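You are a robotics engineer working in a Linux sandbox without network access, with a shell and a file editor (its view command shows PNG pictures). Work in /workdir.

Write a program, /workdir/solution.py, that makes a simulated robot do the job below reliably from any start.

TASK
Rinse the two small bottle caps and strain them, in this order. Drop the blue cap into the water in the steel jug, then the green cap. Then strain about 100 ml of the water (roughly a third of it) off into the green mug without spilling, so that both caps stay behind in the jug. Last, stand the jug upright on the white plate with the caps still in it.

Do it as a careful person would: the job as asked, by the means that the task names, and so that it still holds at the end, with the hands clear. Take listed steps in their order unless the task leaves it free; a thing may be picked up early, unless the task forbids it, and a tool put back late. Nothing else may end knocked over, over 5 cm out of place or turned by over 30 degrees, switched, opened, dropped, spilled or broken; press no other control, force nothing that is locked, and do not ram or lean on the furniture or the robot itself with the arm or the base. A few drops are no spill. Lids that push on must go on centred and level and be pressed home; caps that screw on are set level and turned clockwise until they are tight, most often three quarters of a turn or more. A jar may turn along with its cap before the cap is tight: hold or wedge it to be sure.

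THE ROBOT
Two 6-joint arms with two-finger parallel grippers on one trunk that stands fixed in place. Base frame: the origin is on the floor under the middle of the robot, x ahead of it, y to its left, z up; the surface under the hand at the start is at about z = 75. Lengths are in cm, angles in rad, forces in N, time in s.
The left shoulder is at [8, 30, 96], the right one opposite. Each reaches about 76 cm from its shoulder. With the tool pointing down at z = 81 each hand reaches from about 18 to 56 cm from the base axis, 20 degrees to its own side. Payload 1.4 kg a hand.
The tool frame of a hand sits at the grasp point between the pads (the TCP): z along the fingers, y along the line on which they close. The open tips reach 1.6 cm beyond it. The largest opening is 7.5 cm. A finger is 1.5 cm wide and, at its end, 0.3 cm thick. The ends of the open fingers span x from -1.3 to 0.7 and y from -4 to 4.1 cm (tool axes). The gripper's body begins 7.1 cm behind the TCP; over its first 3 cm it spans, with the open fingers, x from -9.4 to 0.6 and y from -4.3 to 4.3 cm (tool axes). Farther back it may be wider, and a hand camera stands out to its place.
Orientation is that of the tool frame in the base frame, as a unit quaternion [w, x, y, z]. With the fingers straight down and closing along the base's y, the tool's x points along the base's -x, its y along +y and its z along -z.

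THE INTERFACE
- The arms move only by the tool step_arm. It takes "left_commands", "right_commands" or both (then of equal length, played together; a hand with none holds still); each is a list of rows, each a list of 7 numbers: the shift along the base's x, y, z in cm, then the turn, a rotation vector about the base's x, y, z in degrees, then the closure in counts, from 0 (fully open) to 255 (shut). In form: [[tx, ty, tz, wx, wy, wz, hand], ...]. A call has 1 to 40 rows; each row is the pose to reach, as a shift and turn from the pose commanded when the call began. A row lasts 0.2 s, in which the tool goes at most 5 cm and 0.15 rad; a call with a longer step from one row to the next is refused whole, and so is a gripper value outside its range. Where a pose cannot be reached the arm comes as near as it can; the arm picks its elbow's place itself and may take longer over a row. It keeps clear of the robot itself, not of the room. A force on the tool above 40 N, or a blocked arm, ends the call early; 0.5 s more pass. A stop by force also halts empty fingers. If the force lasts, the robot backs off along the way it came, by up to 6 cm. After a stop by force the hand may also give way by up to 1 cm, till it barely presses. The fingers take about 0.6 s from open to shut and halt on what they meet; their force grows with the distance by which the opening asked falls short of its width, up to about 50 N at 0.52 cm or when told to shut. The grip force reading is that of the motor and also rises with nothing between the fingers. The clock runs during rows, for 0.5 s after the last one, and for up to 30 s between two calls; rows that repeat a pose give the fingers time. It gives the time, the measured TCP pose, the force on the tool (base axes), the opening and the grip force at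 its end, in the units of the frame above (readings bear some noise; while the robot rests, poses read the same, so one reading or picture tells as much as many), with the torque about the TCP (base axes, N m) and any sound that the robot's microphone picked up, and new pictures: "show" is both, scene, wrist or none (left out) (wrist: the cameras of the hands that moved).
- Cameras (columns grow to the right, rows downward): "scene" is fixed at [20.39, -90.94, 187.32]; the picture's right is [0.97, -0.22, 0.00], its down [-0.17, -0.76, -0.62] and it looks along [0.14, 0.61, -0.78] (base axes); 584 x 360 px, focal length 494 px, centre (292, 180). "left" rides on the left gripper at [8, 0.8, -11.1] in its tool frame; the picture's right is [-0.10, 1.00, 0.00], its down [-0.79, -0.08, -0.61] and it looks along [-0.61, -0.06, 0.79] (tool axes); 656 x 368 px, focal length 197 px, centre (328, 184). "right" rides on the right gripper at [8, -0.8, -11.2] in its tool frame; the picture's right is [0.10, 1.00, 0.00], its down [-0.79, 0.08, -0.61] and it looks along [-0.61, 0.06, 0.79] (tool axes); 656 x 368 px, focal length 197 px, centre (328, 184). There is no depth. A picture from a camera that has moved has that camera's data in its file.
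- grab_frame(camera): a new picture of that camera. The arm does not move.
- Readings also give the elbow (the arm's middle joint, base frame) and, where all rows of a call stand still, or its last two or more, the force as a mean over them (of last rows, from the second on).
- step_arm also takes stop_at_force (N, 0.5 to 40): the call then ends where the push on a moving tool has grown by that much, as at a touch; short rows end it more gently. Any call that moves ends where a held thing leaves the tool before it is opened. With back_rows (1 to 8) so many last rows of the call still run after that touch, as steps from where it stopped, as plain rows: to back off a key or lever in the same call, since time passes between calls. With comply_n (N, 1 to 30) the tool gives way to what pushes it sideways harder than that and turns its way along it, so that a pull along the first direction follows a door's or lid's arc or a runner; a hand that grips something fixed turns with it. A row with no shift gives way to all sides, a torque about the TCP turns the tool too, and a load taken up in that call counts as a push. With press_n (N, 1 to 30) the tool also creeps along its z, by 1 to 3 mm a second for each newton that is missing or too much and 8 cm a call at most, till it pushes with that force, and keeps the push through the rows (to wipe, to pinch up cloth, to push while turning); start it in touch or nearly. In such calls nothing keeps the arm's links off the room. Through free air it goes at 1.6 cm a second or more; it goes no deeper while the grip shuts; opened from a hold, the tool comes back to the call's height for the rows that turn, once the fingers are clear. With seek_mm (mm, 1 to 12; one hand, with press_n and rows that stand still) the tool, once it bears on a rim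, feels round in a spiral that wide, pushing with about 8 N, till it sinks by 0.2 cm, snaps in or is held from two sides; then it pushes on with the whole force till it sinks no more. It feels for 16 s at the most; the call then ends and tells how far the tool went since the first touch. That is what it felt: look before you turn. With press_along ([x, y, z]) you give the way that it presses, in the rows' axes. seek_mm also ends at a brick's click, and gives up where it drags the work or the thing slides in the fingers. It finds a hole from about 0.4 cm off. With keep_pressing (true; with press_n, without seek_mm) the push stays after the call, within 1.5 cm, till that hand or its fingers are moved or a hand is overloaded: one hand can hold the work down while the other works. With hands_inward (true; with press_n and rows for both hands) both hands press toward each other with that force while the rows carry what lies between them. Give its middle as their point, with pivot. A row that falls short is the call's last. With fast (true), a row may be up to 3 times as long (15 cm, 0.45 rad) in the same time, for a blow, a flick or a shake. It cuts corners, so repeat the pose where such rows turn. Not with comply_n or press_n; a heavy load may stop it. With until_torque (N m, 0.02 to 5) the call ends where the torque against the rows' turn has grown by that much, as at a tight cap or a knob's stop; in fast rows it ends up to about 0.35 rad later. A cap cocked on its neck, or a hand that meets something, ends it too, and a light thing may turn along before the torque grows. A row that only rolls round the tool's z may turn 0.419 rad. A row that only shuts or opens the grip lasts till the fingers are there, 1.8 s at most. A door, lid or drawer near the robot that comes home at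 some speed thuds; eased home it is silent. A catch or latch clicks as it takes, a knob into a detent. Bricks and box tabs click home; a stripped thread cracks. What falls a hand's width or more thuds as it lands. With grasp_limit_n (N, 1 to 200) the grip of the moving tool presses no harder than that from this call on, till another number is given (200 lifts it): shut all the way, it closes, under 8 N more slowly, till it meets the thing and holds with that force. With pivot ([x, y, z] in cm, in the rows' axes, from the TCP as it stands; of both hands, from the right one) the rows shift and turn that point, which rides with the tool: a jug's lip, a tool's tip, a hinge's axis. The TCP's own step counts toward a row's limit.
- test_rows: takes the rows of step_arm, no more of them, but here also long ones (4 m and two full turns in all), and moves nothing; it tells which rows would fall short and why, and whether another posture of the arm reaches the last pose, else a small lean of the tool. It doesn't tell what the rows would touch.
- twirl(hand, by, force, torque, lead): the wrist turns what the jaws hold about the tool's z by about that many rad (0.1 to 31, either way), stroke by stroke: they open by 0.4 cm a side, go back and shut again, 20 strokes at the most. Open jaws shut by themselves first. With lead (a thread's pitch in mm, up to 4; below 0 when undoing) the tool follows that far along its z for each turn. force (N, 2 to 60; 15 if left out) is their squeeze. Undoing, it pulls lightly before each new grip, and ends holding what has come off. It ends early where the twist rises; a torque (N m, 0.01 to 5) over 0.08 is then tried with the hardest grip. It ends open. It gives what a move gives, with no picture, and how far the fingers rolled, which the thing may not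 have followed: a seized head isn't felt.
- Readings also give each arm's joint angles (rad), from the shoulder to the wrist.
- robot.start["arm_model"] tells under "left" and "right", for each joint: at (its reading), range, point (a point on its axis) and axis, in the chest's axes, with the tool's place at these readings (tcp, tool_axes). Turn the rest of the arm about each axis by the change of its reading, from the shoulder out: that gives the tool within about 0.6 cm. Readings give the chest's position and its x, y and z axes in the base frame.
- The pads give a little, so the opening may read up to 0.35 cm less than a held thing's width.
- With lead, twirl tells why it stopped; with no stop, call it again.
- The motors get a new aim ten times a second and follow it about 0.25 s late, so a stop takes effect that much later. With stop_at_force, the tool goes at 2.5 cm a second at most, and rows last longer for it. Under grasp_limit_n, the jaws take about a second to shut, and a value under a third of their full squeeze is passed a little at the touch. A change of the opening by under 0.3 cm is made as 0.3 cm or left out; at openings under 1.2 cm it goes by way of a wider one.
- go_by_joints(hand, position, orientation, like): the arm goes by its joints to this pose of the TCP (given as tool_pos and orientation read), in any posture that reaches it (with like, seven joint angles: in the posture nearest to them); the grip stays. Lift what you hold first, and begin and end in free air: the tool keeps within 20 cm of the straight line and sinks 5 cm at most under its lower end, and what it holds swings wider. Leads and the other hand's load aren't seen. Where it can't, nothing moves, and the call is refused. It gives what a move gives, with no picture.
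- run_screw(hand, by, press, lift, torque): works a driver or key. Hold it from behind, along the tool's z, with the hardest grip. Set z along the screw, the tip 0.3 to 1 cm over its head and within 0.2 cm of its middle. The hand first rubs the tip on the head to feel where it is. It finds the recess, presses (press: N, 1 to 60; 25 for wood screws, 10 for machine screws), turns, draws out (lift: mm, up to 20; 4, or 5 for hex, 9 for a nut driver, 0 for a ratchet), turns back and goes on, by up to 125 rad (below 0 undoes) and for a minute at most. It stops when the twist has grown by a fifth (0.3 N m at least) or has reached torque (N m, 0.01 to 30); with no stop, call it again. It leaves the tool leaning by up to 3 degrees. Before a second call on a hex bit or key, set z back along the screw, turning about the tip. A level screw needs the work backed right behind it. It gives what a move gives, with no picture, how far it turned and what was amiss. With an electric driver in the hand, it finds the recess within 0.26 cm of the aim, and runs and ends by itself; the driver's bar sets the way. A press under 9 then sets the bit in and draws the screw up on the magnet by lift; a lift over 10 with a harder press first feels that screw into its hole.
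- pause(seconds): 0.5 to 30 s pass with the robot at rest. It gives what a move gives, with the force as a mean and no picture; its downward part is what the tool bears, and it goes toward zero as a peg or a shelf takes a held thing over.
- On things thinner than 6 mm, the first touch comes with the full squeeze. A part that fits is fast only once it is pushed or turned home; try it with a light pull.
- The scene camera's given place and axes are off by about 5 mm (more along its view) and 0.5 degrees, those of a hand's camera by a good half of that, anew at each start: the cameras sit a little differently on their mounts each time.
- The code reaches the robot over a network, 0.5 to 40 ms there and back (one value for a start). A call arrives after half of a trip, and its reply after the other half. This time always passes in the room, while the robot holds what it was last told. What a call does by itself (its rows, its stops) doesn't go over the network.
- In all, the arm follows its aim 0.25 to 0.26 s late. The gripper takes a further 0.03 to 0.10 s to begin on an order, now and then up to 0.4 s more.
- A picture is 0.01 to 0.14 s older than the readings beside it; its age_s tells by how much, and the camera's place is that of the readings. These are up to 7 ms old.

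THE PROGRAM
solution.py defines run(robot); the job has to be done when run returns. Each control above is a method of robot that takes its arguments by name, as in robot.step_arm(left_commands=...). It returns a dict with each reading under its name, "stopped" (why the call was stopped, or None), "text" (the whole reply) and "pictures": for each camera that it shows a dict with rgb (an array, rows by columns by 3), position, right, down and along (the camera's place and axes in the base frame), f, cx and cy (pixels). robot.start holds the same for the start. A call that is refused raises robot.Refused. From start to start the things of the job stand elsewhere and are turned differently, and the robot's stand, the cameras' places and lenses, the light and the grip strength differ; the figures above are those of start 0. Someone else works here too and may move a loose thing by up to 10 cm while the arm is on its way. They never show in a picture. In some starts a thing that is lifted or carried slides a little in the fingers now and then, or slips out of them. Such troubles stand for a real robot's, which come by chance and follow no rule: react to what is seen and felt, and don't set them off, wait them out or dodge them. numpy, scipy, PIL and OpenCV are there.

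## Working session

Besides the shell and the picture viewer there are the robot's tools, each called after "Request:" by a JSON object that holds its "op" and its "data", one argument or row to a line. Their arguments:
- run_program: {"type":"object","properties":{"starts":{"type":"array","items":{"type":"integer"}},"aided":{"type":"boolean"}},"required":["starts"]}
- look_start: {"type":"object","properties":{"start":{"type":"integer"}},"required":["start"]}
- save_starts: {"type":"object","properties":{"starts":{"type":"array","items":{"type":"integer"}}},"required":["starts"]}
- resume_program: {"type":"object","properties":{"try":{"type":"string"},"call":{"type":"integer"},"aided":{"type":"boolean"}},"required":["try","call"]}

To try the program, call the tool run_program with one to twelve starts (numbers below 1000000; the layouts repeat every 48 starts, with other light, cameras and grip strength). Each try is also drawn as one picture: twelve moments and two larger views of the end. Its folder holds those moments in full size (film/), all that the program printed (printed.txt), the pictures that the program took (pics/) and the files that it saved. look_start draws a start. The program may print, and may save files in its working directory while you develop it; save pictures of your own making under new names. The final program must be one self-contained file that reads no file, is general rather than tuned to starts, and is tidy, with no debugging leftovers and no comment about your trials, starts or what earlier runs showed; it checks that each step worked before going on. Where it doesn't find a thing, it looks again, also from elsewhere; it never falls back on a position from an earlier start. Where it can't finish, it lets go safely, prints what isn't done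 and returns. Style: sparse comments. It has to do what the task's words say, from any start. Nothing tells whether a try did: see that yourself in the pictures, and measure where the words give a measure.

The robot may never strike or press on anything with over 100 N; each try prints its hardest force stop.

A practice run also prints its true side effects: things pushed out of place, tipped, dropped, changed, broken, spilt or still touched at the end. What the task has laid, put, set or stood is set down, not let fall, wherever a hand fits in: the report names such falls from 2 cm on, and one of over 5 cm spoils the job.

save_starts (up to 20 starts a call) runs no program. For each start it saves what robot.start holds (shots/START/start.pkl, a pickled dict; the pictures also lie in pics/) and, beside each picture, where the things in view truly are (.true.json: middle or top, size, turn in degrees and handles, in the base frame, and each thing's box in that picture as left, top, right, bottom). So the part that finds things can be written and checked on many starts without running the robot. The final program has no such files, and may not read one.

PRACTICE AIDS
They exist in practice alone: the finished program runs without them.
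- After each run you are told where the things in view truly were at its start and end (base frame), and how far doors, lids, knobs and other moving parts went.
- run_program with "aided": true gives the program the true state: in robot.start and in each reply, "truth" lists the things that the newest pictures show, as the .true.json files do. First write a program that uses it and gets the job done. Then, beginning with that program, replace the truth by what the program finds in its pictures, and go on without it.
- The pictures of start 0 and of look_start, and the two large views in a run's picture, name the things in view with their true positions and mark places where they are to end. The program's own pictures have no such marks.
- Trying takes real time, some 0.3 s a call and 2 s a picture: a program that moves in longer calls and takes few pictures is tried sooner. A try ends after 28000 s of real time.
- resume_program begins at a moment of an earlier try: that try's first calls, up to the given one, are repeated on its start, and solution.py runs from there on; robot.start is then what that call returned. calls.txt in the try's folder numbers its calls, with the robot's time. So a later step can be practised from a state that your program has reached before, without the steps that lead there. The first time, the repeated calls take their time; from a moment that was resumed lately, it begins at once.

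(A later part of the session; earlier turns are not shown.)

```bash
cd /workdir; cat dev/p5_*.py dev/p6_*.py dev/p8_*.py
```

```text
# ---------------------------------------------------------------- the workplace

class Cell:
    """The robot, its calibration and what is known about the things on the table."""
    # Radius, inward angle, height, azimuth from the radius and lean of the poses that calibrate an arm.
    ROUND = [(42, -5, 94, 80, 25), (44, 30, 94, -90, -15), (50, 10, 100, -30, 25), (48, 40, 94, 70, 25),
             (44, 50, 96, 100, -15), (34, 15, 94, 100, -15), (34, 30, 94, -10, 25), (34, 5, 94, -100, -15)]
    SWEEP = [(40, 0), (58, 25), (58, -22), (36, -30), (36, 30), (66, 0), (26, 0), (52, 45), (52, -45)]
    SURE = {"blue": 0.35, "green": 0.35, "mug": 0.2, "plate": 0.4, "jug": 0.5}
    # The table's near edge may face any of these ways.
    EDGE = np.array([heading(a) for a in rad(np.arange(-40, 41, 10))])
    HEIGHT = {"blue": 1, "green": 1, "mug": 6, "plate": 1, "jug": 9}

    def __init__(self, robot):
        self.robot, self.last = robot, robot.start
        chest = np.array(robot.start["chest position"])
        self.kinematics = {name: Kinematics(robot.start["arm_model"][name], chest) for name in ("left", "right")}
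        self.calibration = Calibration(self.kinematics)
        self.arms = {name: Arm(self, name) for name in self.kinematics}
        self.things = {}
        self.visits = []
        self.brink = np.full(len(self.EDGE), np.inf)

    def place(self, name):
        return self.things[name][:3, 3]

    def note(self, name, T):
        self.things[name] = T
        self.brink = np.minimum(self.brink, self.EDGE @ T[:3, 3] - min(COLUMNS[name][0][1], 6))

    def supports(self, point, radius):
        """Whether the table is sure to be under a disc, judged by where things have stood."""
        return (self.EDGE @ point - radius > self.brink).all()

    def obstacles(self, arm, skip=(), alone=False):
        """What is in an arm's way; alone counts on the other arm being parked."""
        things = {name: T for name, T in self.things.items() if name not in skip}
        other = arm.other
        return Obstacles(things, other.balls(other.ik(other.rest) if alone else other.q))

    def scene(self):
        view = View(self.robot.grab_frame(camera="scene")["pictures"]["scene"])
        if self.calibration.scene is not None:
            view.pose = self.calibration.scene.pose
        for arm in self.arms.values():
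            view.hide(arm.balls(arm.q))
        return view

    def calibrate(self):
        for arm in self.arms.values():
            arm.line(shifted(arm.pose, UP * 11))
        for arm in self.arms.values():
            arm.park()
        scene = self.scene()
        scene.rgb = (scene.rgb + self.scene().rgb) / 2
        self.calibration.begin(scene)
        for name in EDGES:
            self.spot(name, [scene])
        for arm in self.arms.values():
            for radius, inward, z, azimuth, lean in self.ROUND:
                arm.travel(tool_pose(arm.polar(radius, rad(inward), z), -arm.side * rad(inward + azimuth), rad(lean)))
                arm.look(learn=True)
            arm.park()
        for name in list(self.things):
            self.spot(name, [scene])

    def survey(self):
        if self.calibration.scene is None:
            self.calibrate()
        for name in ("jug", "mug", "plate"):
            self.study(name)

    def clear(self):
        for arm in self.arms.values():
            arm.rise(14)
            arm.park()

    def nearest(self, point):
        return min(self.arms.values(), key=lambda arm: arm.distance(point))

    def unobstructed(self, name, views):
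        """The pictures with what other tall things cover masked."""
        tall = {other: T for other, T in self.things.items() if other != name and other in ("jug", "mug")}
        return [view.without(tall) for view in views]

    def spot(self, name, views, anywhere=False):
        """Notes where the pictures show a thing; False if they do not."""
        views = self.unobstructed(name, views)
        known = name in self.things
        T, score = find(views, name, self.place(name) if known else None)
        if score < self.SURE[name] and known and anywhere:
            T, score = find(views, name)
        if score > self.SURE[name]:
            self.note(name, T)
        return score > self.SURE[name]

    def moved(self, name, views):
        """Whether the pictures show that a thing has left its place. Its new place is noted if they show that too."""
        views, before, sure = self.unobstructed(name, views), self.things[name], self.SURE[name]
        near, credit, hidden = find_near(views, name, before)
        if credit > sure and gap(near, before)[0] > 1.2:
            self.note(name, near)
        credit += 1.2 * sure * hidden
        T, score = find(views, name, before[:3, 3])
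        if score > max(sure, credit + 0.15) and gap(T, before)[0] > 1.2:
            self.note(name, T)
        return self.things[name] is not before or credit < 0.6 * sure

    def glance(self, skip=(), busy=None):
        """Keeps track of things, and tells whether any has been moved."""
        scene, changed = self.scene(), False
        for name, before in list(self.things.items()):
            if name not in skip and self.moved(name, [scene]):
                if self.things[name] is before and name not in CAP_SIZE:
                    self.study(name, busy)
                changed |= gap(self.things[name], before)[0] > 1.2
        return changed

    def peek(self, arm, target, distance=20.0, slant=(20, 40)):
        """A picture of a point from a place that has not been tried in vain, or None."""
        T = arm.vantage(target, distance, rad(slant))
        if T is None:
            return None
        arm.travel(T)
        view = arm.look(learn=True)
        self.visits.append(view.eye)
        return view

    def study(self, name, busy=None, slant=(20, 40)):
        """Takes a close look at a thing with a hand that is not busy, and searches the table if need be."""
        self.visits = []
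        hints = 2 * (name in self.things)
        sweep = list(self.SWEEP)
        for _ in range(16):
            if not hints and not sweep:
                break
            target = self.place(name) + UP * self.HEIGHT[name] if hints else np.array([*sweep.pop(0), TABLE + 4])
            arm = busy.other if busy else self.nearest(target)
            if not busy:
                arm.other.park()
            view = self.peek(arm, target, 20.0 if hints else 28.0, slant) or self.peek(arm, target, 28.0, (0, 55))
            if view and self.spot(name, [view], anywhere=True):
                if np.linalg.norm((self.place(name) - target)[:2]) < 5:
                    return view
                hints = 1
            elif hints == 2 and self.spot(name, [self.scene()], anywhere=True) or hints:
                hints -= 1
        raise Trouble(f"cannot find the {name}")


# ---------------------------------------------------------------- the caps

def cheapest(options, complaint):
    """The option whose first item, its cost, is least."""
    best = min(options, key=lambda option: option[0], default=[np.inf])
    if not np.isfinite(best[0]):
        raise Trouble(complaint)
    return best


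class Cap:
    OPENING, FORCE = 5.5, 14

    def __init__(self, cell, name):
        self.cell, self.name = cell, name
        self.diameter = 2 * CAP_SIZE[name][0]
        self.arm = self.picked_at = None

    def held(self):
        return self.arm is not None and self.arm.closure == 255 and self.arm.width > 0.8

    def drop_options(self, arm):
        """Tool poses with the fingertips just inside the jug's mouth."""
        mouth = self.cell.place("jug") + UP * (JUG_HEIGHT - 0.3)
        obstacles = self.cell.obstacles(arm, ("jug", self.name), alone=True)
        for lean in rad([5, 20, 35, 45]):
            T = tips_at(mouth, arm.outward(mouth), lean)
            yield 3 * lean + arm.effort([T, shifted(T, UP * 6)], obstacles, 4.0), T

    def grasp_options(self):
        centre = self.cell.place(self.name)
        on_plate = np.linalg.norm(centre - self.cell.place("plate"))
        skip = [self.name] + ["plate"] * int(on_plate < PLATE_RADIUS)
        if "plate" in skip:
            centre = centre + UP * np.interp(on_plate, [4.5, PLATE_RADIUS - 1.5], [PLATE_FLOOR, PLATE_HEIGHT])
        for arm in self.cell.arms.values():
            onward = min(cost for cost, _ in self.drop_options(arm)) + arm.distance(centre) / 10
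            obstacles = self.cell.obstacles(arm, skip, alone=True)
            for lean in rad([0, 15, 30, 45]):
                for turn in rad(np.arange(-120, 121, 15)):
                    # A leaning finger meets the cap with the lower corner of its tip.
                    azimuth = arm.outward(centre) + turn
                    T = tips_at(centre + UP * 0.25 + (UP + heading(azimuth)) * 0.75 * np.sin(lean), azimuth, lean)
                    way = [shifted(T, UP * z) for z in (0.2, 4, 8, 13)]
                    cost = onward + 5 * lean + abs(turn) + arm.effort(way, obstacles, self.OPENING)
                    yield cost, arm, T, 13 - 6 * lean

    def pick(self):
        cell, name = self.cell, self.name
        _, arm, T, hover = cheapest(self.grasp_options(), f"no room to grasp the {name} cap")
        self.arm = arm
        planned = cell.place(name)
        arm.other.park()
        arm.jaws(self.OPENING)
        arm.travel(shifted(T, UP * hover))
        if cell.glance([name], arm):
            raise Trouble(f"things around the {name} cap are not where they were")
        arm.other.park()
        for height in (3.0, 0.0):
            if not cell.spot(name, [arm.look(learn=True)]) or np.linalg.norm(cell.place(name) - planned) > 1.5:
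                raise Trouble(f"the {name} cap is not where it was")
            self.picked_at = shifted(T, cell.place(name) - planned)
            arm.line(shifted(self.picked_at, UP * height), 1.0 + height / 2)
        arm.settle(self.picked_at)
        arm.jaws(0, self.FORCE)
        if not 0.8 < arm.width < self.diameter + 0.5:
            arm.jaws(self.OPENING)
            raise Trouble(f"missed the {name} cap")
        arm.line(shifted(self.picked_at, UP * 13), 2.0)

    def drop(self):
        cell, arm = self.cell, self.arm
        cell.glance([self.name], arm)
        arm.other.park()
        _, T = cheapest(self.drop_options(arm), "the jug is out of reach")
        planned = cell.things["jug"]
        arm.travel(shifted(T, UP * 6))
        J, score, _ = find_near([arm.look()], "jug", planned)
        if score < cell.SURE["jug"] or gap(J, planned)[0] > 1.2:
            if not cell.spot("jug", [cell.scene()]):
                cell.study("jug", busy=arm)
                arm.other.park()
            J = cell.things["jug"]
            if gap(J, planned)[0] > 1.5:
                raise Trouble("the jug is not where it was")
        goal = shifted(T, J[:3, 3] - planned[:3, 3])
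        for height in (1.8, 0.0):
            arm.line(shifted(goal, UP * height), 1.2)
            arm.settle(shifted(goal, UP * height), 0.25)
        if not self.held():
            raise Trouble(f"lost the {self.name} cap")
        arm.jaws(arm.width + 1.0)
        arm.line(shifted(arm.pose, UP * 7))
        arm.jaws(7.5)

    def in_jug(self, let_go_inside):
        """Looks into the jug. A cap let go inside it also counts if it is hidden there and shows nowhere else."""
        cell = self.cell
        views = []
        for slant in ((0, 7), (5, 14)):
            views.append(cell.study("jug", slant=slant))
            if shows_inside(views[-1], cell.things["jug"], self.name) > 2:
                return True
        return let_go_inside and not any(cell.spot(self.name, [view], True) for view in views + [cell.scene()])

    def rinse(self):
        cell, name = self.cell, self.name
        if not self.held():
            cell.glance()
            if self.arm or name not in cell.things:
                seen = cell.spot(name, [cell.scene()], anywhere=True)
                if not seen and self.picked_at is not None and self.in_jug(False):
                    return cell.things.pop(name)
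                cell.study(name)
            self.pick()
        self.drop()
        if not self.in_jug(True):
            raise Trouble(f"the {name} cap is not in the jug")
        cell.things.pop(name)

    def recover(self):
        if self.arm:
            self.arm.rise(16)
            if not self.held():
                self.arm.jaws(7.5)

    def let_go(self):
        if self.held():
            self.arm.travel(shifted(self.picked_at, UP * 13))
            self.arm.line(shifted(self.picked_at, UP * 0.2), 1.5)
            self.arm.jaws(self.OPENING)
        self.recover()


# ---------------------------------------------------------------- the job

def persist(step, recover, tries):
    """Repeats a step till it works. Gives the last trouble if it never does."""
    for _ in range(tries):
        try:
            step()
            return None
        except Trouble as trouble:
            last = trouble
            print(f"trouble: {trouble}")
        try:
            recover()
        except Trouble as trouble:
            print(f"trouble: {trouble}")
    return last


def work(cell, first=0):
    blue, green, jug = Cap(cell, "blue"), Cap(cell, "green"), Jug(cell)
    steps = [("find the jug, the mug and the plate", cell.survey, cell.clear, cell.clear),
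             ("drop the blue cap into the jug", blue.rinse, blue.recover, blue.let_go),
             ("drop the green cap into the jug", green.rinse, green.recover, green.let_go),
             ("strain 100 ml into the mug", jug.strain, jug.recover, jug.recover),
             ("stand the jug on the plate", jug.serve, jug.recover, jug.recover)]
    for i, (_, step, recover, let_go) in list(enumerate(steps))[first:]:
        trouble = persist(step, recover, 7)
        if trouble:
            persist(let_go, recover, 2)
            print(f"gave up ({trouble}); not done: " + ", ".join(what for what, *_ in steps[i:]))
            return
    persist(cell.clear, lambda: None, 2)
    print("done")


def run(robot):
    work(Cell(robot))
```

```bash
cd /workdir; cat dev/p7_*.py
```

```text
# ---------------------------------------------------------------- the jug

# The tool's pose and the way back from it in the jug's frame, the opening to come in with and the range that it reads
# when shut, and a cost.
Grip = namedtuple("Grip", "on_handle pose back opening widths cost")
# Only a pinch on the handle's edges can pour. A pinch on the rim turns the jug when its handle cannot be reached.
HANDLE_GRIPS = [Grip(True, tool_pose([x, 0, z], np.pi, rad(lean)), np.array([4, 0, 3]), 4.5, (0.9, 1.8), cost)
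                for lean, x, z, cost in ((65, 5.6, 5.9, 0.5), (55, 5.65, 5.8, 0), (45, 5.75, 5.9, 0.5))]
RIM_GRIPS = [Grip(False, tips_at(heading(at) * (JUG_MOUTH - 0.1) + heading(at + along) * (1.5 * lean - 0.5) + UP * 8.4,
                                 at + along, lean), UP * 4.5, 2.4, (0.1, 1.6), 3 + 8 * abs(lean - 0.25))
             for at in rad([-110, -85, -60, 60, 85, 110]) for along in rad([-90, 90]) for lean in rad([5, 20, 35])]

Pour = namedtuple("Pour", "azimuth skew rise")


def pour_pose(mug, pour, tilt):
    """The jug tilted toward the azimuth, its spout turned aside by skew; the lip nears the mug as it tilts."""
    toward = heading(pour.azimuth)
    J = frame(rot(np.cross(UP, toward) * tilt) @ rot(UP * (pour.azimuth + np.pi + pour.skew)), np.zeros(3))
    lip = apply(J, (JUG_LIP + heading(np.pi - pour.skew) * JUG_MOUTH + UP * JUG_HEIGHT) / 2)
    short = np.interp(tilt, rad([0, 15, 38]), [8 + 2 * pour.rise, 6.5 + 2 * pour.rise, 1.6])
    height = np.interp(tilt, rad([0, 38, 62]), [14.5, 14.6 + pour.rise, 12.7 + pour.rise / 2])
    return shifted(J, mug - toward * short + UP * height - lip)


class Jug:
    LIFT = 3.5
    # Millilitres. Only too little can be put right, so the first pour assumes a well filled jug.
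    WANTED, LEAST, FULLEST = 100.0, 88.0, 345.0

    def __init__(self, cell):
        self.cell = cell
        self.arm = self.grip = self.as_taken = self.camera = self.first_droop = None
        self.droop = 0.0
        self.water, self.poured, self.measured = self.FULLEST, 0.0, True

    # ------------------------------------------------------------ choosing grips

    def skin_room(self, J, obstacles):
        return obstacles.room(np.column_stack([apply(J, JUG_SKIN), np.full(len(JUG_SKIN), 0.5)]))

    def grip_cost(self, arm, grip, J, obstacles):
        T = J @ grip.pose
        back = shifted(T, J[:3, :3] @ grip.back)
        return arm.effort([T, back, shifted(T, UP * self.LIFT), shifted(back, UP * 5)], obstacles, grip.opening)

    def pour_options(self, arm, tool):
        mug = self.cell.place("mug")
        obstacles = self.cell.obstacles(arm, ("jug",), alone=True)
        for skew in rad([0, 12, -12, 24, -24, 34, -34]):
            for azimuth in arm.outward(mug) + rad(np.arange(-100, 101, 10)):
                for rise in (0.0, 1.5):
                    pour = Pour(azimuth, skew, rise)
                    poses = [pour_pose(mug, pour, tilt) for tilt in rad([67, 0, 15, 27, 38, 52])]
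                    cost = arm.effort([J @ tool for J in poses], obstacles, 1.5)
                    if np.isinf(cost):
                        break
                    if min(self.skin_room(J, obstacles) for J in poses) > 0.7:
                        yield cost + 15 * abs(skew) + rise, pour
                        break

    def plate_options(self, arm, tool):
        plate = self.cell.place("plate")
        obstacles = self.cell.obstacles(arm, ("jug", "plate"), alone=True)
        grip = HANDLE_GRIPS[0]._replace(pose=tool)
        for short in (0.0, 1.5):
            for turn in rad(np.arange(-75, 76, 15)):
                out = arm.outward(plate)
                J = standing(plate - heading(out) * short, out + np.pi + turn, PLATE_FLOOR)
                if self.skin_room(J, obstacles) > 1:
                    yield self.grip_cost(arm, grip, J, obstacles) + abs(turn) + 4 * short, J

    def resting_places(self):
        """Free spots on the table with every heading of the jug."""
        obstacles = self.cell.obstacles(self.cell.arms["left"], ("jug",), alone=True)
        poses = (standing((x, y), yaw) for x, y, yaw in
                 grid(np.arange(32, 61, 4), np.arange(-24, 29, 4), rad(np.arange(0, 360, 20))))
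        return [J for J in poses if self.cell.supports(J[:3, 3], JUG_FOOT) and self.skin_room(J, obstacles) > 3]

    def plan(self, options):
        """The first grip on the way to one for which there are options, and where it has to leave the jug, if at all."""
        cell, J = self.cell, self.cell.things["jug"]
        obstacles = {arm: cell.obstacles(arm, ("jug",), alone=True) for arm in cell.arms.values()}

        def use(arm, tool):
            return min((cost for cost, _ in options(arm, tool)), default=np.inf)

        goals = [(grip.cost + use(arm, grip.pose), arm, grip) for arm in obstacles for grip in HANDLE_GRIPS]
        goals = sorted((goal for goal in goals if np.isfinite(goal[0])), key=lambda goal: goal[0])[:3]
        if self.arm:
            starts = [(0.0, self.arm, self.grip)]
            plans = [(use(self.arm, self.in_hand), self.arm, self.grip, None)] * self.grip.on_handle
        else:
            starts = [(grip.cost + self.grip_cost(arm, grip, J, obstacles[arm]), arm, grip)
                      for arm in obstacles for grip in HANDLE_GRIPS + RIM_GRIPS]
            starts = sorted((start for start in starts if np.isfinite(start[0])), key=lambda start: start[0])[:8]
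            plans = [(cost + self.grip_cost(arm, grip, J, obstacles[arm]), arm, grip, None)
                     for cost, arm, grip in goals]
        least = min((plan[0] for plan in plans), default=np.inf)
        regrip = 4.0
        if goals and starts and least > starts[0][0] + goals[0][0] + regrip:
            for P in sorted(self.resting_places(), key=lambda P: gap(P, J) @ np.array([1, 6])):
                way = regrip + gap(P, J) @ np.array([1, 6]) / 15
                if starts[0][0] + goals[0][0] + way > least:
                    break
                onward = min(cost + self.grip_cost(arm, grip, P, obstacles[arm]) for cost, arm, grip in goals)
                for cost, arm, grip in starts:
                    if cost + way + onward < least:
                        cost += way + onward + self.grip_cost(arm, grip, P, obstacles[arm])
                        plans.append((cost, arm, grip, P))
                        least = min(least, cost)
        return cheapest(plans, "no way to hold the jug for this")[1:]

    # ------------------------------------------------------------ handling

    @property
    def in_hand(self):
        """The tool's pose in the jug's frame."""
        return inverse(drooped(self.droop)) @ self.as_taken

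    def held(self):
        return self.arm is not None and self.grip.widths[0] < self.arm.width < self.grip.widths[1]

    def update(self):
        """Notes where the held jug is, by the holding hand's picture of how it hangs. Gives that picture."""
        if not self.held():
            raise Trouble("the jug is not in the fingers")
        view = self.arm.look()
        if self.grip.on_handle:
            own = copy.copy(view)
            own.pose = self.camera
            seen = jug_droop(own, (self.first_droop or 0) + self.droop)
            if self.first_droop is None:
                self.first_droop = seen
            elif seen is not None and abs(seen - self.first_droop - self.droop) > rad(1.2):
                self.droop = seen - self.first_droop
        self.cell.things["jug"] = self.arm.pose @ inverse(self.in_hand)
        return view

    def take(self, arm, grip):
        cell = self.cell
        J = cell.things["jug"]
        T = J @ grip.pose
        back = shifted(T, J[:3, :3] @ grip.back)
        arm.other.park()
        arm.jaws(grip.opening)
        arm.travel(shifted(back, UP * 5))
        arm.line(back, 1.5)
        arm.settle(back, 0.3)
        if cell.moved("jug", [cell.scene()] + [arm.look()] * (not grip.on_handle)):
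            arm.line(shifted(back, UP * 5))
            raise Trouble("the jug is not where it was")
        arm.line(T, 0.8)
        arm.settle(T, 0.2)
        self.arm, self.grip, self.droop, self.first_droop = arm, grip, 0.0, None
        self.as_taken = inverse(J) @ arm.pose
        self.camera = self.as_taken @ arm.mount
        if gap(arm.pose, T)[0] > 0.8:
            self.release()
            raise Trouble("something is in the way of the hand")
        arm.jaws(0)
        self.update()
        arm.load_at = apply(inverse(grip.pose), [0, 0, 4])
        arm.through([shifted(T, UP * z) for z in np.linspace(0, 0.8, 8)], load=JUG_KG + 0.3 - self.poured / 1000)
        arm.line(shifted(T, UP * self.LIFT), 0.7)
        arm.settle(shifted(T, UP * self.LIFT), 0.3)
        self.update()

    def carry(self, goal):
        """Takes the jug, upright and low, to a pose above the table."""
        arm = self.arm
        obstacles = self.cell.obstacles(arm, ("jug",))
        weights = np.array([50, 1, 1, 12])

        def coordinates(J):
            out = arm.outward(J[:3, 3])
            return np.array([out, arm.distance(J[:3, 3]), J[2, 3] - TABLE, bearing(J[:3, 0]) - out])

        def pose(x):
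            return standing(arm.kin.base + heading(x[0]) * x[1], x[0] + x[3], x[2])

        def slack(x):
            room = self.skin_room(pose(x), obstacles) - 0.7
            return room if room < -1 else min(room, arm.slack(arm.ik(pose(x) @ self.in_hand), obstacles, 1.2, 1.0))

        self.update()
        if gap(self.cell.things["jug"], goal) @ np.array([1, 15]) < 0.8:
            return
        start, end = coordinates(self.cell.things["jug"]), coordinates(goal)
        facing = bearing(self.in_hand[:3, 1]) - np.pi / 2
        start[3], end[3] = wrap(start[3] + facing) - facing, wrap(end[3] + facing) - facing

        def detour(dice):
            via = start + (end - start) * dice.uniform() + dice.normal(size=4) * [0.2, 8, 0, 0.4]
            return np.r_[via[:2], dice.choice([self.LIFT, self.LIFT, 8, 12]), via[3]]

        corners = route(start, end, weights, slack, detour)
        if not corners:
            raise Trouble("no free path for the jug")
        way = [pose(x) for a, b in zip(corners, corners[1:])
               for x in np.linspace(a, b, int(np.linalg.norm((b - a) * weights) / 1.3) + 2)[1:]]
        for stretch in np.array_split(way, len(way) // 16 + 1):
            arm.through(stretch @ self.in_hand)
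            self.update()
        arm.settle(goal @ self.in_hand, 0.3)
        self.update()

    def set_down(self, J):
        arm = self.arm

        def tool():
            """The tool's pose with the jug at J, on its toe if it droops so far that the hand would touch the table."""
            hand = hand_balls(arm.width)
            for lean in rad(np.arange(0, 25, 2)):
                T = J @ turned(self.in_hand, [0, -lean, 0], np.array([-JUG_FOOT, 0, 0]))
                if headroom(np.column_stack([apply(T, hand[:, :3]), hand[:, 3]])) > 0.4:
                    break
            return T

        arm.line(shifted(tool(), UP * 1.2), 0.7)
        self.update()
        T = tool()
        arm.settle(shifted(T, UP * 0.8), 0.25)
        arm.line(T, 0.25)
        arm.through([T] * 8, load=0.0)
        self.cell.things["jug"] = J
        self.release()

    def release(self):
        arm, grip = self.arm, self.grip
        self.arm, arm.load = None, 0.0
        arm.jaws(grip.opening)
        T = arm.pose
        back = shifted(T, self.cell.things["jug"][:3, :3] @ grip.back)
        arm.through(between(T, back, 1.0, 0.1) + between(back, shifted(back, UP * 5), 2.0, 0.1))
        arm.jaws(7.5)

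    def put_down(self):
        """Stands the jug at the nearest free place."""
        self.update()
        J, obstacles = self.cell.things["jug"], self.cell.obstacles(self.arm, ("jug",), alone=True)
        self.arm.other.park()
        for P in sorted(self.resting_places(), key=lambda P: gap(P, J) @ np.array([1, 10])):
            if self.grip_cost(self.arm, self.grip, P, obstacles) < 5:
                self.carry(shifted(P, UP * self.LIFT))
                return self.set_down(P)
        raise Trouble("no free place for the jug")

    def hold_for(self, options):
        """Gets the jug into a grip for which there are options, by way of the table if need be."""
        cell = self.cell
        if self.arm and self.droop > rad(10):
            self.put_down()
        for _ in range(4):
            cell.glance(["jug"], self.arm)
            if not self.arm:
                cell.study("jug")
            arm, grip, rest = self.plan(options)
            arm.other.park()
            if not self.arm:
                self.take(arm, grip)
            if rest is None:
                return
            self.carry(shifted(rest, UP * self.LIFT))
            cell.glance(["jug"], arm)
            if self.skin_room(rest, cell.obstacles(arm, ("jug",))) > 1:
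                self.set_down(rest)
        raise Trouble("no grip on the jug will do")

    # ------------------------------------------------------------ water

    def gauge(self, arm):
        """The millilitres in the mug as this hand sees them from several sides, or None."""
        cell, curves = self.cell, []
        cell.visits = []
        for _ in range(4):
            view = cell.peek(arm, cell.place("mug") + UP * 8, 20.0, (22, 38))
            if view is None or not cell.spot("mug", [view]):
                break
            curves.append(blue_steps(cell.unobstructed("mug", [view])[0], cell.things["mug"]))
            water = mug_water(curves)
            if water is not None:
                return water
        return None

    def measure(self):
        """Looks into the mug, with the jug put down if the free hand cannot."""
        cell = self.cell
        water = self.arm and self.gauge(self.arm.other)
        if water is None:
            if self.arm:
                self.put_down()
            cell.study("mug")
            water = self.gauge(cell.nearest(cell.place("mug")))
        if water is None or water == 0 and self.water < 200:
            raise Trouble("cannot see the water in the mug")
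        self.poured, self.measured = water, True

    def tip(self, pour, keep):
        """Tilts the jug over the mug till it can hold only that much, and rights it again."""
        cell, arm, mug = self.cell, self.arm, self.cell.place("mug")
        tilts = rad(np.arange(72, 37, -1))
        holds = [water_kept(pour_pose(mug, pour, tilt)) for tilt in tilts]
        dry, nearly, last = np.interp([self.water + 55, keep + 28, keep], holds, tilts)

        def tilt():
            return np.arccos(min((arm.pose @ inverse(self.in_hand))[2, 2], 1))

        def sweep(goal, step):
            angles = np.linspace(tilt(), goal, int(abs(goal - tilt()) / rad(step)) + 2)[1:]
            poses = [pour_pose(mug, pour, angle) @ self.in_hand for angle in angles]
            arm.through(poses)
            return poses[-1]

        try:
            sweep(dry - rad(6), 2.2)
            self.update()
            arm.settle(sweep(dry, 1.5))
            if cell.moved("mug", [self.update(), cell.scene()]):
                raise Trouble("the mug is not where it was")
            self.measured = False
            sweep(nearly, 0.7)
            self.update()
            if tilt() < last:
                arm.settle(sweep(last, 0.7), 0.12)
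                cell.last = cell.robot.pause(seconds=2.5)
                self.update()
                self.water = min(self.water, water_kept(cell.things["jug"]))
        finally:
            if self.held():
                sweep(max(tilt() - rad(12), 0), 1.5)
                sweep(min(tilt(), rad(20)), 2.2)
                self.update()
                arm.settle(sweep(0, 2.2), 0.3)
        self.update()

    def strain(self):
        cell = self.cell
        for _ in range(6):
            if not self.measured:
                self.measure()
            if self.poured > self.LEAST:
                return print(f"about {self.poured:.0f} ml are in the mug")
            self.hold_for(self.pour_options)
            _, pour = cheapest(self.pour_options(self.arm, self.in_hand), "the mug is out of reach")
            self.carry(pour_pose(cell.place("mug"), pour, 0))
            if not cell.moved("mug", [self.update(), cell.scene()]):
                # A mug that seems empty after a pour may hold a little.
                unseen = 40 * (self.water < self.FULLEST and not self.poured)
                self.tip(pour, self.water - 0.95 * (self.WANTED - self.poured - unseen))
        raise Trouble("too little water came out")

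    def serve(self):
        cell = self.cell
        if self.arm or not self.near_plate() or not self.on_plate():
            self.hold_for(self.plate_options)
            _, J = cheapest(self.plate_options(self.arm, self.in_hand), "the plate is out of reach")
            self.carry(shifted(J, UP * self.LIFT))
            if cell.moved("plate", [cell.scene()]):
                raise Trouble("the plate is not where it was")
            self.set_down(J)
            if not self.on_plate():
                raise Trouble("the jug does not stand on the plate")

    def near_plate(self):
        return np.linalg.norm((self.cell.place("jug") - self.cell.place("plate"))[:2]) < 3.5

    def on_plate(self):
        view = self.cell.study("jug", slant=(0, 12))
        self.cell.moved("plate", [view, self.cell.scene()])
        return self.near_plate()

    def recover(self):
        if self.held():
            self.put_down()
        elif self.arm:
            self.release()
        self.cell.clear()
```

```bash
cd /workdir; cat dev/xdev.py; cat dev/x10.py dev/x9.py dev/x11.py; cat dev/lib.py; cat dev/plan_test.py
```

```text
import pickle, time
LOG, TRUTH, MOVES, CALLS, SEEN = [], {}, [], [0], {}
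np.set_printoptions(precision=2, suppress=True, linewidth=190)
T0 = time.time()
NOW = [0.0]
_print = print


def print(*a):
    _print("%3d %5.0fs %4.0fr" % (CALLS[0], NOW[0], time.time() - T0), *a)


def _note(reply):
    NOW[0] = reply.get("time", NOW[0])
    for t in reply.get("truth", []):
        n = {3.2: 'blue', 2.7: 'green', 11.6: 'mug', 12.5: 'jug', 20.0: 'plate'}.get(t['size'][0], t["name"])
        if n in TRUTH and n in ("mug", "plate") and np.linalg.norm(np.subtract(t["centre"], TRUTH[n]["centre"])) > 0.3:
            print("   TRUTH", n, "went", TRUTH[n]["centre"], "->", t["centre"])
        TRUTH[n], SEEN[n] = t, CALLS[0]
    return reply


def tpose(n):
    t = TRUTH[n]
    c = np.array(t["centre"]) - heading(rad(t["yaw"])) * (1.85 if n in ("jug", "mug") else 0)
    return standing(c, rad(t["yaw"]))


def err(P, n):
    if n not in TRUTH:
        return ""
    T = tpose(n)
    return np.r_[P[:2, 3] - T[:2, 3], np.degrees(wrap(bearing(P[:3, 0]) - bearing(T[:3, 0]))) * (n in ("jug", "mug"))]


def jt(J=None):
    if "jug" not in TRUTH:
        return "" if J is None else "J %s tilt %.1f" % (J[:3, 3], np.degrees(np.arccos(J[2, 2])))
    t = TRUTH["jug"]
    s = "true %s yaw %s tilt %s (call %d)" % (t["centre"], t["yaw"], t["tilt"], SEEN.get("jug", -1))
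    if J is not None:
        s += " | believed %s yaw %.0f tilt %.1f" % (apply(J, [1.85, 0, 5.5]), np.degrees(bearing(J[:3, 0])), np.degrees(np.arccos(min(1, J[2, 2]))))
    return s


def keep(cell, tag, v):
    v.index = len(LOG)
    LOG.append(dict(tag=tag, jpg=cv2.imencode(".jpg", v.rgb.astype(np.uint8), [cv2.IMWRITE_JPEG_QUALITY, 98, cv2.IMWRITE_JPEG_SAMPLING_FACTOR, cv2.IMWRITE_JPEG_SAMPLING_FACTOR_444])[1], pose=v.pose, f=v.f, centre=v.centre, free=np.packbits(v.free), time=cell.last["time"], truth=dict(TRUTH),
                    things=dict(cell.things), tools={h: a.pose for h, a in cell.arms.items()}, widths={h: a.width for h, a in cell.arms.items()}, calls=CALLS[0], notes=[]))


class Spy:
    def __init__(self, robot):
        self._r = robot

    def __getattr__(self, k):
        a = getattr(self._r, k)
        if k in ("step_arm", "grab_frame", "pause"):
            def call(**kw):
                CALLS[0] += 1
                r = _note(a(**kw))
                if k != "grab_frame" and (r.get("sound") or r.get("stopped")):
                    print("   [", r.get("sound"), r.get("stopped"), "]")
                return r
            return call
        return a


def wrapped(cls, name):
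    def deco(f):
        inner = getattr(cls, name)
        setattr(cls, name, lambda self, *a, **kw: f(inner, self, *a, **kw))
    return deco


@wrapped(Arm, "look")
def _(inner, self, learn=False):
    n, before = len(self.cal.shots), self.pose
    v = inner(self, learn)
    if len(self.cal.shots) == n and learn:
        print("   look", len(LOG), self.name, "not located")
    elif self.cal.count(self.name) > 8 and gap(before, self.pose)[0] > 0.15:
        print("   look", len(LOG), self.name, "shift", self.pose[:3, 3] - before[:3, 3])
    keep(self.cell, self.name, v)
    return v


@wrapped(Cell, "scene")
def _(inner, self):
    v = inner(self)
    keep(self, "scene", v)
    return v


@wrapped(Arm, "step")
def _(inner, self, rows, **kw):
    if not hasattr(self, "cmd"):
        self.cmd = self.aim(self.q, self.ways, 0.0)
    r = inner(self, rows, **kw)
    x = np.array(rows[-1])
    self.cmd = frame(rot(rad(x[3:6])) @ self.cmd[:3, :3], self.cmd[:3, 3] + x[:3])
    MOVES.append(dict(arm=self.name, cmd=self.kin.ik(self.cmd), q=self.q, ways=self.ways, load=self.load, own=self.kin.torques(self.q), all=self.torques(self.q), call=CALLS[0], force=self.reading("force"), width=self.width))
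    return r


@wrapped(Arm, "through")
def _(inner, self, poses, load=None):
    inner(self, poses, load)
    d, a = gap(self.pose, poses[-1])
    if d > 0.6 or a > rad(1.5):
        print("   off", self.name, self.pose[:3, 3] - poses[-1][:3, 3], "%.1f deg" % np.degrees(a), "load %.2f" % self.load)


@wrapped(Arm, "jaws")
def _(inner, self, width, force=200):
    inner(self, width, force)
    if width == 0:
        print("   shut", self.name, self.width, self.reading("grip_force"))


_find, _near, _droop, _steps, _water, _inside = find, find_near, jug_droop, blue_steps, mug_water, shows_inside


def note(views, *what):
    for v in views:
        if hasattr(v, "index"):
            LOG[v.index]["notes"].append(what)
    return [getattr(v, "index", -1) for v in views]


def find(views, name, *a, **kw):
    T, s = _find(views, name, *a, **kw)
    i = note(views, name, T, s)
    if len(a) < 3 and not QUIET:
        print("   find", i, name, "%.2f" % s, T[:2, 3], err(T, name))
    return T, s


QUIET = []


def find_near(views, name, T):
    r = _near(views, name, T)
    if not QUIET:
        print("   near", [getattr(v, "index", -1) for v in views], name, "%.2f hidden %.2f" % r[1:], r[0][:2, 3] - T[:2, 3], err(r[0], name))
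    return r


@wrapped(Cell, "moved")
def _(inner, self, name, views):
    QUIET.append(1)
    before = self.things[name]
    r = inner(self, name, views)
    QUIET.pop()
    _, s, h = _near(self.unobstructed(name, views), name, before)
    if r or s + 1.2 * self.SURE[name] * h < self.SURE[name] or len(views) > 1:
        print("   moved?", [v.index for v in views], name, r, "near %.2f hidden %.2f" % (s, h), self.place(name)[:2] - before[:2, 3], err(self.things[name], name))
    return r


def jug_droop(view, expected):
    a = _droop(view, expected)
    note([view], "droop", view.pose, expected, a)
    DROOP[0] = a
    return a


DROOP = [None]


@wrapped(Jug, "update")
def _(inner, self):
    DROOP[0] = None
    v = inner(self)
    t = TRUTH.get("jug", {})
    J = self.cell.things["jug"]
    print("   hang", v.index, "seen", None if DROOP[0] is None or self.first_droop is None else round(np.degrees(DROOP[0] - self.first_droop), 1), "droop %.1f tilt %.1f" % (np.degrees(self.droop), np.degrees(np.arccos(min(1, J[2, 2])))),
          "true", t.get("tilt"), t and np.subtract(apply(J, [1.85, 0, 5.5]), t["centre"]))
    return v


def blue_steps(view, T):
    c = _steps(view, T)
    s = np.nan_to_num(c)
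    print("   steps", note([view], "steps", T, c), "peak %.3f at %.0f ml, from %.1f" % (s.max(), 39.6 * (MUG_LEVELS[np.argmax(s)] - MUG_FLOOR), MUG_LEVELS[np.argmax(np.isfinite(c))]))
    return c


def shows_inside(view, J, name):
    a = _inside(view, J, name)
    print("   inside", note([view], "inside", J, name, a), name, "%.1f" % a, TRUTH.get(name, {}).get("centre", ""))
    return a


def gname(grip):
    T = grip.pose
    return "%s lean %.0f at %.0f" % ("handle" if grip.on_handle else "rim", np.degrees(np.arccos(-T[2, 2])), np.degrees(bearing(T[:3, 3])))


@wrapped(Jug, "plan")
def _(inner, self, options):
    t = time.time()
    arm, grip, rest = inner(self, options)
    print("plan", options.__name__, arm.name, gname(grip), None if rest is None else (rest[:2, 3], round(np.degrees(bearing(rest[:3, 0])))), "%.1fs" % (time.time() - t))
    return arm, grip, rest


@wrapped(Jug, "tip")
def _(inner, self, pour, keep):
    print("tip az %.0f skew %.0f rise %.1f water %.0f keep %.0f" % (np.degrees(wrap(pour.azimuth - self.arm.outward(self.cell.place("mug")))), np.degrees(pour.skew), pour.rise, self.water, keep))
    inner(self, pour, keep)


@wrapped(Jug, "measure")
def _(inner, self):
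    inner(self)
    print("MUG %.0f kept %.0f sum %.0f" % (self.poured, self.water, self.poured + self.water))


def dump(cell, name, **more):
    c = cell.calibration
    state = dict(things=cell.things, calls=CALLS[0], truth=TRUTH, **more,
                 arms={h: {k: v for k, v in a.__dict__.items() if k not in ("cell", "cal", "kin")} for h, a in cell.arms.items()})
    state["cal"] = dict(x=c.x, shots=c.shots, given=c.scene_given, scene={k: v for k, v in c.scene.__dict__.items() if k != "cache"})
    state["start"] = {k: v for k, v in cell.robot.start.items() if k in ("arm_model", "chest position", "left_orientation", "right_orientation", "left_tool_pos", "right_tool_pos")}
    state["start"]["pictures"] = {h: dict(p, rgb=np.zeros((2, 2, 3))) for h, p in cell.robot.start["pictures"].items()}
    pickle.dump(state, open(name + ".pkl", "wb"))
    print("== dumped", name, "at call", CALLS[0])


def restore(robot, path):
    state = pickle.load(open(path, "rb"))
    now = robot.start
    robot = Spy(robot)
    robot.start = state["start"]
    cell = Cell(robot)
    cell.last = now
    c, s = cell.calibration, state["cal"]
    v = View.__new__(View)
    v.__dict__.update(s["scene"], cache={})
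    c.begin(v)
    c.x, c.shots, c.scene_given = s["x"], s["shots"], s["given"]
    cell.things = state["things"]
    cell.brink = state.get("brink", cell.brink)
    TRUTH.update(state["truth"])
    CALLS[0] = state["calls"]
    for h, a in cell.arms.items():
        a.__dict__.update(state["arms"][h])
        a.load = a.load or 0.0
    return cell


def save():
    pickle.dump((LOG, MOVES), open("log.pkl", "wb"))


def traced(cls, name):
    inner = getattr(cls, name)
    def f(self, *a, **kw):
        print(">>", cls.__name__, getattr(self, "name", ""), name, *[getattr(x, "name", x) for x in a if isinstance(x, (str, Arm))])
        r = inner(self, *a, **kw)
        if cls is Jug and name in ("set_down",):
            print("   after", name, jt(self.cell.things["jug"]), self.arm and self.arm.width)
        return r
    setattr(cls, name, f)


for _c, _ns in ((Cap, "pick drop in_jug"), (Jug, "take carry set_down put_down measure tip strain serve"), (Cell, "study")):
    for _n in _ns.split():
        traced(_c, _n)


def empty_mug(cell, arms=None):
    """Practice only: the spill report then tells what was in the mug."""
    mug = cell.place("mug")
    best = []
    for arm in arms or cell.arms.values():
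        obstacles = cell.obstacles(arm, ("mug",))
        out = arm.outward(mug)
        ear = bearing(cell.things["mug"][:3, 0])
        for side, lean, high in grid([-1, 1], rad([25, 40, 55]), [12, 18]):
            at = mug + heading(out + side * np.pi / 2) * 3.7 + UP * 7.3 - heading(out) * (1.5 * lean - 0.3)
            T = tips_at(at + heading(out) * 1.5, out, lean)
            up = tool_pose(at + UP * high, out, rad(90))
            way = [T, shifted(T, UP * 5), up] + [turned(up, heading(out) * a * side, up[:3, 3]) for a in rad([40, 80, 112])]
            if all(arm.ik(P) is not None and arm.kin.margin(arm.ik(P)) > 0.02 for P in way):
                room = min(obstacles.room(arm.balls(arm.ik(P), 3)) for P in way)
                best.append((-min(room, 3) + lean + high / 20 + 2 * (abs(wrap(out + side * np.pi / 2 - ear)) < 0.6), arm, way))
    _, arm, way = min(best, key=lambda b: b[0])
    print("emptying the mug with", arm.name, _)
    arm.jaws(3.0)
    arm.travel(way[1], 2.0)
    arm.line(way[0], 1.0)
    arm.jaws(0)
    for P in way[1:]:
        arm.line(P, 2, 0.12)
    cell.robot.pause(seconds=3)
    print("mug", TRUTH.get("mug"))


def run(robot):
    _note(robot.start)
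    cell = Cell(Spy(robot))
    survey = cell.survey
    def first():
        survey()
        dump(cell, "s1", brink=cell.brink)
    cell.survey = first
    try:
        work(cell)
    finally:
        save()


def run(robot):
    cell = restore(robot, "/workdir/runs/007_start6/s1.pkl")
    try:
        work(cell)
    finally:
        save()


def run(robot):
    cell = restore(robot, "/workdir/runs/014_start2/s1.pkl")
    del cell.things["blue"], cell.things["green"], cell.things["jug"]
    empty_mug(cell)
import glob,os,pickle,json,sys,time
_d=os.path.dirname(os.path.abspath(__file__))
for _f in sorted(glob.glob(_d+'/p[0-9]_*.py')): exec(compile(open(_f).read(),_f,'exec'),globals())
np.set_printoptions(precision=2,suppress=True,linewidth=170)
sys.path.insert(0,_d)
from mont import mont
def pose_of(reply, hand):
    w, x, y, z = reply[hand + "_orientation"]
    return frame(Rotation.from_quat([x, y, z, w]).as_matrix(), reply[hand + "_tool_pos"])
def shot(s):
    d=pickle.load(open(f'{_d}/../shots/{s}/start.pkl','rb'));T={}
    for c in ['scene','right','left']:
        for t in json.load(open(f'{_d}/../shots/{s}/pics/000_{c}.true.json'))['things']:
            n={3.2:'blue',2.7:'green',11.6:'mug',12.5:'jug',20.0:'plate'}[t['size'][0]];T[n]=t
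    return d,T
def kins(S): return {h:Kinematics(S['arm_model'][h],np.array(S['chest position'])) for h in('left','right')}
from PIL import Image
def pics(run):
    d=glob.glob(f'{_d}/../runs/{int(run):03d}_*')[0];out=[]
    for f in sorted(glob.glob(d+'/pics/*.png')):
        p=json.load(open(f[:-4]+'.json'));p['rgb']=np.array(Image.open(f).convert('RGB'));n,c=os.path.basename(f)[:-4].split('_');out.append((int(n),c,p))
    return out
def mkview(t):
    v=View.__new__(View);v.rgb=t[0].astype(np.float32);v.pose,v.f,v.centre,v.free=t[1:5];v.hand=t[5];v.truth=t[6] if len(t)>6 else None;v.cache={};return v
def load(run,start=None):
    d=sorted(glob.glob(f'{_d}/../runs/{int(run):03d}_start{"*" if start is None else start}'))[0]
    L=pickle.load(open(d+'/log.pkl','rb'));return L[0] if isinstance(L,tuple) else L
def view(e):
    v=View.__new__(View);v.rgb=(cv2.imdecode(e['jpg'],1) if 'jpg' in e else e['rgb']).astype(np.float32);v.pose,v.f,v.centre=e['pose'],e['f'],e['centre']
    v.free=e['free'] if e['free'].ndim==2 else np.unpackbits(e['free'])[:v.rgb.shape[0]*v.rgb.shape[1]].reshape(v.rgb.shape[:2]);v.cache={};return v
def crop(v,p,half=60,s=4,g=1.6,marks=()):
    u=v.pixels(p);im=cv2.getRectSubPix(v.rgb,(2*half,2*half),tuple(map(float,u)))
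    im=np.clip(cv2.resize(im,None,fx=s,fy=s,interpolation=cv2.INTER_CUBIC)*g,0,255).astype(np.uint8)
    for P,c in marks:
        for x in (v.pixels(P)-u+half)*s-0.5: cv2.circle(im,tuple(int(a) for a in np.clip(x,-9,9999)),1,c,-1)
    return im
import sys;sys.path.insert(0,'dev')
from lib import *
import types
def tp(T,n):
    t=T[n];c=np.array(t['centre'])-heading(rad(t['yaw']))*(1.85 if n in('jug','mug') else 0);return standing(c,rad(t['yaw']))
def gname(grip):
    T = grip.pose
    return "%s%.0f@%.0f" % ("H" if grip.opening > 4 else "R", np.degrees(np.arccos(-T[2, 2])), np.degrees(bearing(T[:3, 3])))
def mk(s):
    d,T=shot(s);cell=Cell(types.SimpleNamespace(start=d));[cell.note(n,tp(T,n)) for n in T];return cell
def story(cell):
    out=[]
    for n in('blue','green'):
        c,a,T=cheapest(Cap(cell,n).grasp_options(),n);out.append('%s %s%.0f c%.0f'%(n[0],a.name[0],np.degrees(np.arccos(-T[2,2])),c));del cell.things[n]
    jug=Jug(cell)
    for opt in(jug.pour_options,jug.plate_options):
        for _ in range(3):
            a,g,rest=jug.plan(opt);out.append(a.name[0]+gname(g))
            if rest is None:
                jug.arm,jug.grip,jug.in_hand=a,g,g.pose;break
            cell.things['jug']=rest;jug.arm=None;out.append('->%s %.0f'%(rest[:2,3],np.degrees(bearing(rest[:3,0]))))
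        c,p=cheapest(opt(a,g.pose),'x')
        if isinstance(p,Pour):
            out.append('POUR az%.0f sk%.0f r%.1f c%.1f |'%(np.degrees(p.azimuth-a.outward(cell.place('mug'))),np.degrees(p.skew),p.rise,c));cell.things['jug']=pour_pose(cell.place('mug'),p,0)
        else: out.append('PLATE c%.1f'%c)
    return out
if __name__=='__main__':
  for s in eval(sys.argv[1]):
    t=time.time()
    try: print(s,*story(mk(s)),'%.0fs'%(time.time()-t),flush=True)
    except Trouble as e: print(s,'TROUBLE',e,flush=True)
```

```bash
cd /workdir; ls runs; cat dev/t49.py; echo ------; cat dev/t54.py; echo -----; cat dev/t53.py; cat dev/x12.py
```

```text
002_start1
004_start6
005_start6
006_start23
006_start6
007_start6
008_start6
009_start6
010_start6
011_start6
012_start6
013_start6
014_start11
014_start2
014_start20
014_start9
015_start9
016_start9
017_start2
018_start9
019_start2
import sys;sys.path.insert(0,'dev')
from lib import *
def cases():
    L=load(18,9);vol=dict(zip(range(16),[0,0,0,0,0,0,12,26,49,70,84,103,121,152,185,185]))
    for i,e in enumerate(L):
        if e['tag']!='right': yield '18',i,e,vol[min(i//3,15)]
    for i,e in enumerate(load(14,9)):
        if i>=19: yield '9',i,e,0 if i<48 else 108 if i<53 else 156
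    for i,e in enumerate(load(14,2)):
        if i>=19: yield '2',i,e,0 if i<42 else 121
    for i,e in enumerate(load(13,6)):
        if i>=20: yield '6',i,e,0 if i<25 else -1 if i<28 else -2
if __name__=='__main__':
  for r,i,e,ml in cases():
    v=view(e);M=e['things']['mug'];d=v.eye-M[:3,3]-UP*9
    sl=np.degrees(np.arccos(unit(d)[2]));u=v.pixels(M[:3,3]+UP*9)
    if sl>55 or not(20<u[0]<630 and 20<u[1]<340) or (r=='18' and e['tag']!='scene'):continue
    h,p=water_level(v.without({'jug':e['things']['jug']}) if e['things']['jug'][2,2]>.99 else v,'mug',M)
    if ml or p>.5: print(r,i,e['tag'],'slant %.0f dist %.0f f %.0f'%(sl,np.linalg.norm(d),v.f),'true',ml,'level %.2f plain %.2f ml %.0f'%(h,p,np.pi*3.55**2*(h-.8)))
------
import sys;sys.path.insert(0,'dev')
from lib import *
def profile(v,J,pivot):
    a=np.linspace(-1.0,1.0,61);foot=np.c_[4.3*np.cos(a),4.3*np.sin(a),0*a]
    th=rad(np.arange(-8,26,.2))
    P=np.array([apply(J@turned(np.eye(4),[0,-t,0],pivot),foot) for t in th])
    return np.degrees(th),v.sample(np.log(v.rgb+10),P)
def data():
    L=load(19,2);tr=[0,.5,2,2,7,9,12.6,12.7,12,12,13,12,12,18.5,19,18]
    for i,e in enumerate(L): yield i,e,tr[i]
    L=load(18,9)
    for i in [0,3,6,12,24,42,45]: yield i,L[i],0
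ims=[];lab=[]
for i,e,tr in data():
    v=view(e);J=e['things']['jug']
    th,c=profile(v,J,np.array([7.3,0,7.8]))
    g=np.linalg.norm(np.gradient(blur(c,1.0),axis=0),axis=2);s1=np.tanh(g/.1).mean(1)
    def cen(s,w=3,f=.5):
        k=np.argmax(s);n=abs(th-th[k])<w;return np.average(th[n],weights=np.maximum(s[n]-f*s[k],0))
    k=np.argmax(s1);o=k+np.argmax(s1[k:]<.4*s1[k])
    print(i,tr,'cen %.2f (%.2f) wide %.2f outer %.2f'%(cen(s1)-tr,s1.max(),cen(s1,4,.25)-tr,th[o]-tr))
    j=int((tr+8)/.2);c=c[max(j-35,0):j+25];s1=s1[max(j-35,0):j+25]
    u=np.clip((np.exp(c)-10)*1.3,0,255).astype(np.uint8);im=np.full((360,160,3),255,np.uint8);im[:,:100]=cv2.resize(u,(100,360))
    cv2.polylines(im,[np.int32(np.c_[100+s1*70,np.arange(len(s1))*6])],False,(255,0,0));cv2.line(im,(95,210),(160,210),(0,0,255))
    ims.append(im);lab.append(str(i))
mont(ims,12,'dev/v.png',lab)
-----
import sys;sys.path.insert(0,'dev')
from lib import *
from t52 import profile
L=load(19,2);ims=[];lab=[]
for i,e in enumerate(L):
    v=view(e);J=e['things']['jug']
    out=[]
    for pv in([5.65,0,5.8],[7.5,0,8.2]):
        th,c=profile(v,J,np.array(pv))
        g=np.linalg.norm(np.gradient(blur(c,1.0),axis=0),axis=2);s=np.tanh(g/.1).mean(1)
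        k=np.argmax(s);out.append((th[k],round(float(s[k]),2)))
    print(i,e['truth']['jug']['tilt'],out)
    if i in(0,1,2,4,6,9,12,13): ims.append(crop(v,apply(J,[6,0,4.6]),92,2.5,1.4,[(apply(J,ring(4.3,0,24)),(255,0,0)),(apply(J,JUG_STRAP),(255,255,0))]));lab.append(f"{i} {e['truth']['jug']['tilt']}")
mont(ims,4,'dev/v.png',lab)


def run(robot):
    cell = restore(robot, "/workdir/runs/014_start2/s1.pkl")
    L, M = pickle.load(open("/workdir/runs/014_start2/log.pkl", "rb"))
    cell.things = dict(L[38]["things"])
    for h, a in cell.arms.items():
        a.ways = [m for m in M if m["arm"] == h and m["call"] <= 104][-1]["ways"]
    jug = Jug(cell)
    arm = jug.arm = cell.arms["right"]
    grip = jug.grip = HANDLE_GRIPS[1]
    J = cell.things["jug"]
    T = J @ grip.pose
    jug.in_hand = inverse(J) @ arm.pose

    def see(what):
        jug.update()
        arm.look()
        t = TRUTH["jug"]
        print(what, len(LOG) - 1, jt(cell.things["jug"]), t.get("foot_top_z"), t.get("handles"), arm.width)

    try:
        arm.jaws(0)
        see("shut")
        arm.load_at = apply(inverse(grip.pose), [0, 0, 4])
        arm.through([shifted(T, UP * z) for z in np.linspace(0, 0.8, 8)], load=0.48)
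        arm.line(shifted(T, UP * jug.LIFT), 0.7)
        arm.settle(shifted(T, UP * jug.LIFT), 0.3)
        see("lifted")
        places = [standing((48, 6), rad(-130), 3.5), standing((46, -4), rad(-170), 3.5), standing((44, 6), rad(160), 3.5)]
        for k in range(14):
            jug.carry(places[[0, 1, 2, 1][k % 4]])
            see("carried")
    finally:
        save()
```

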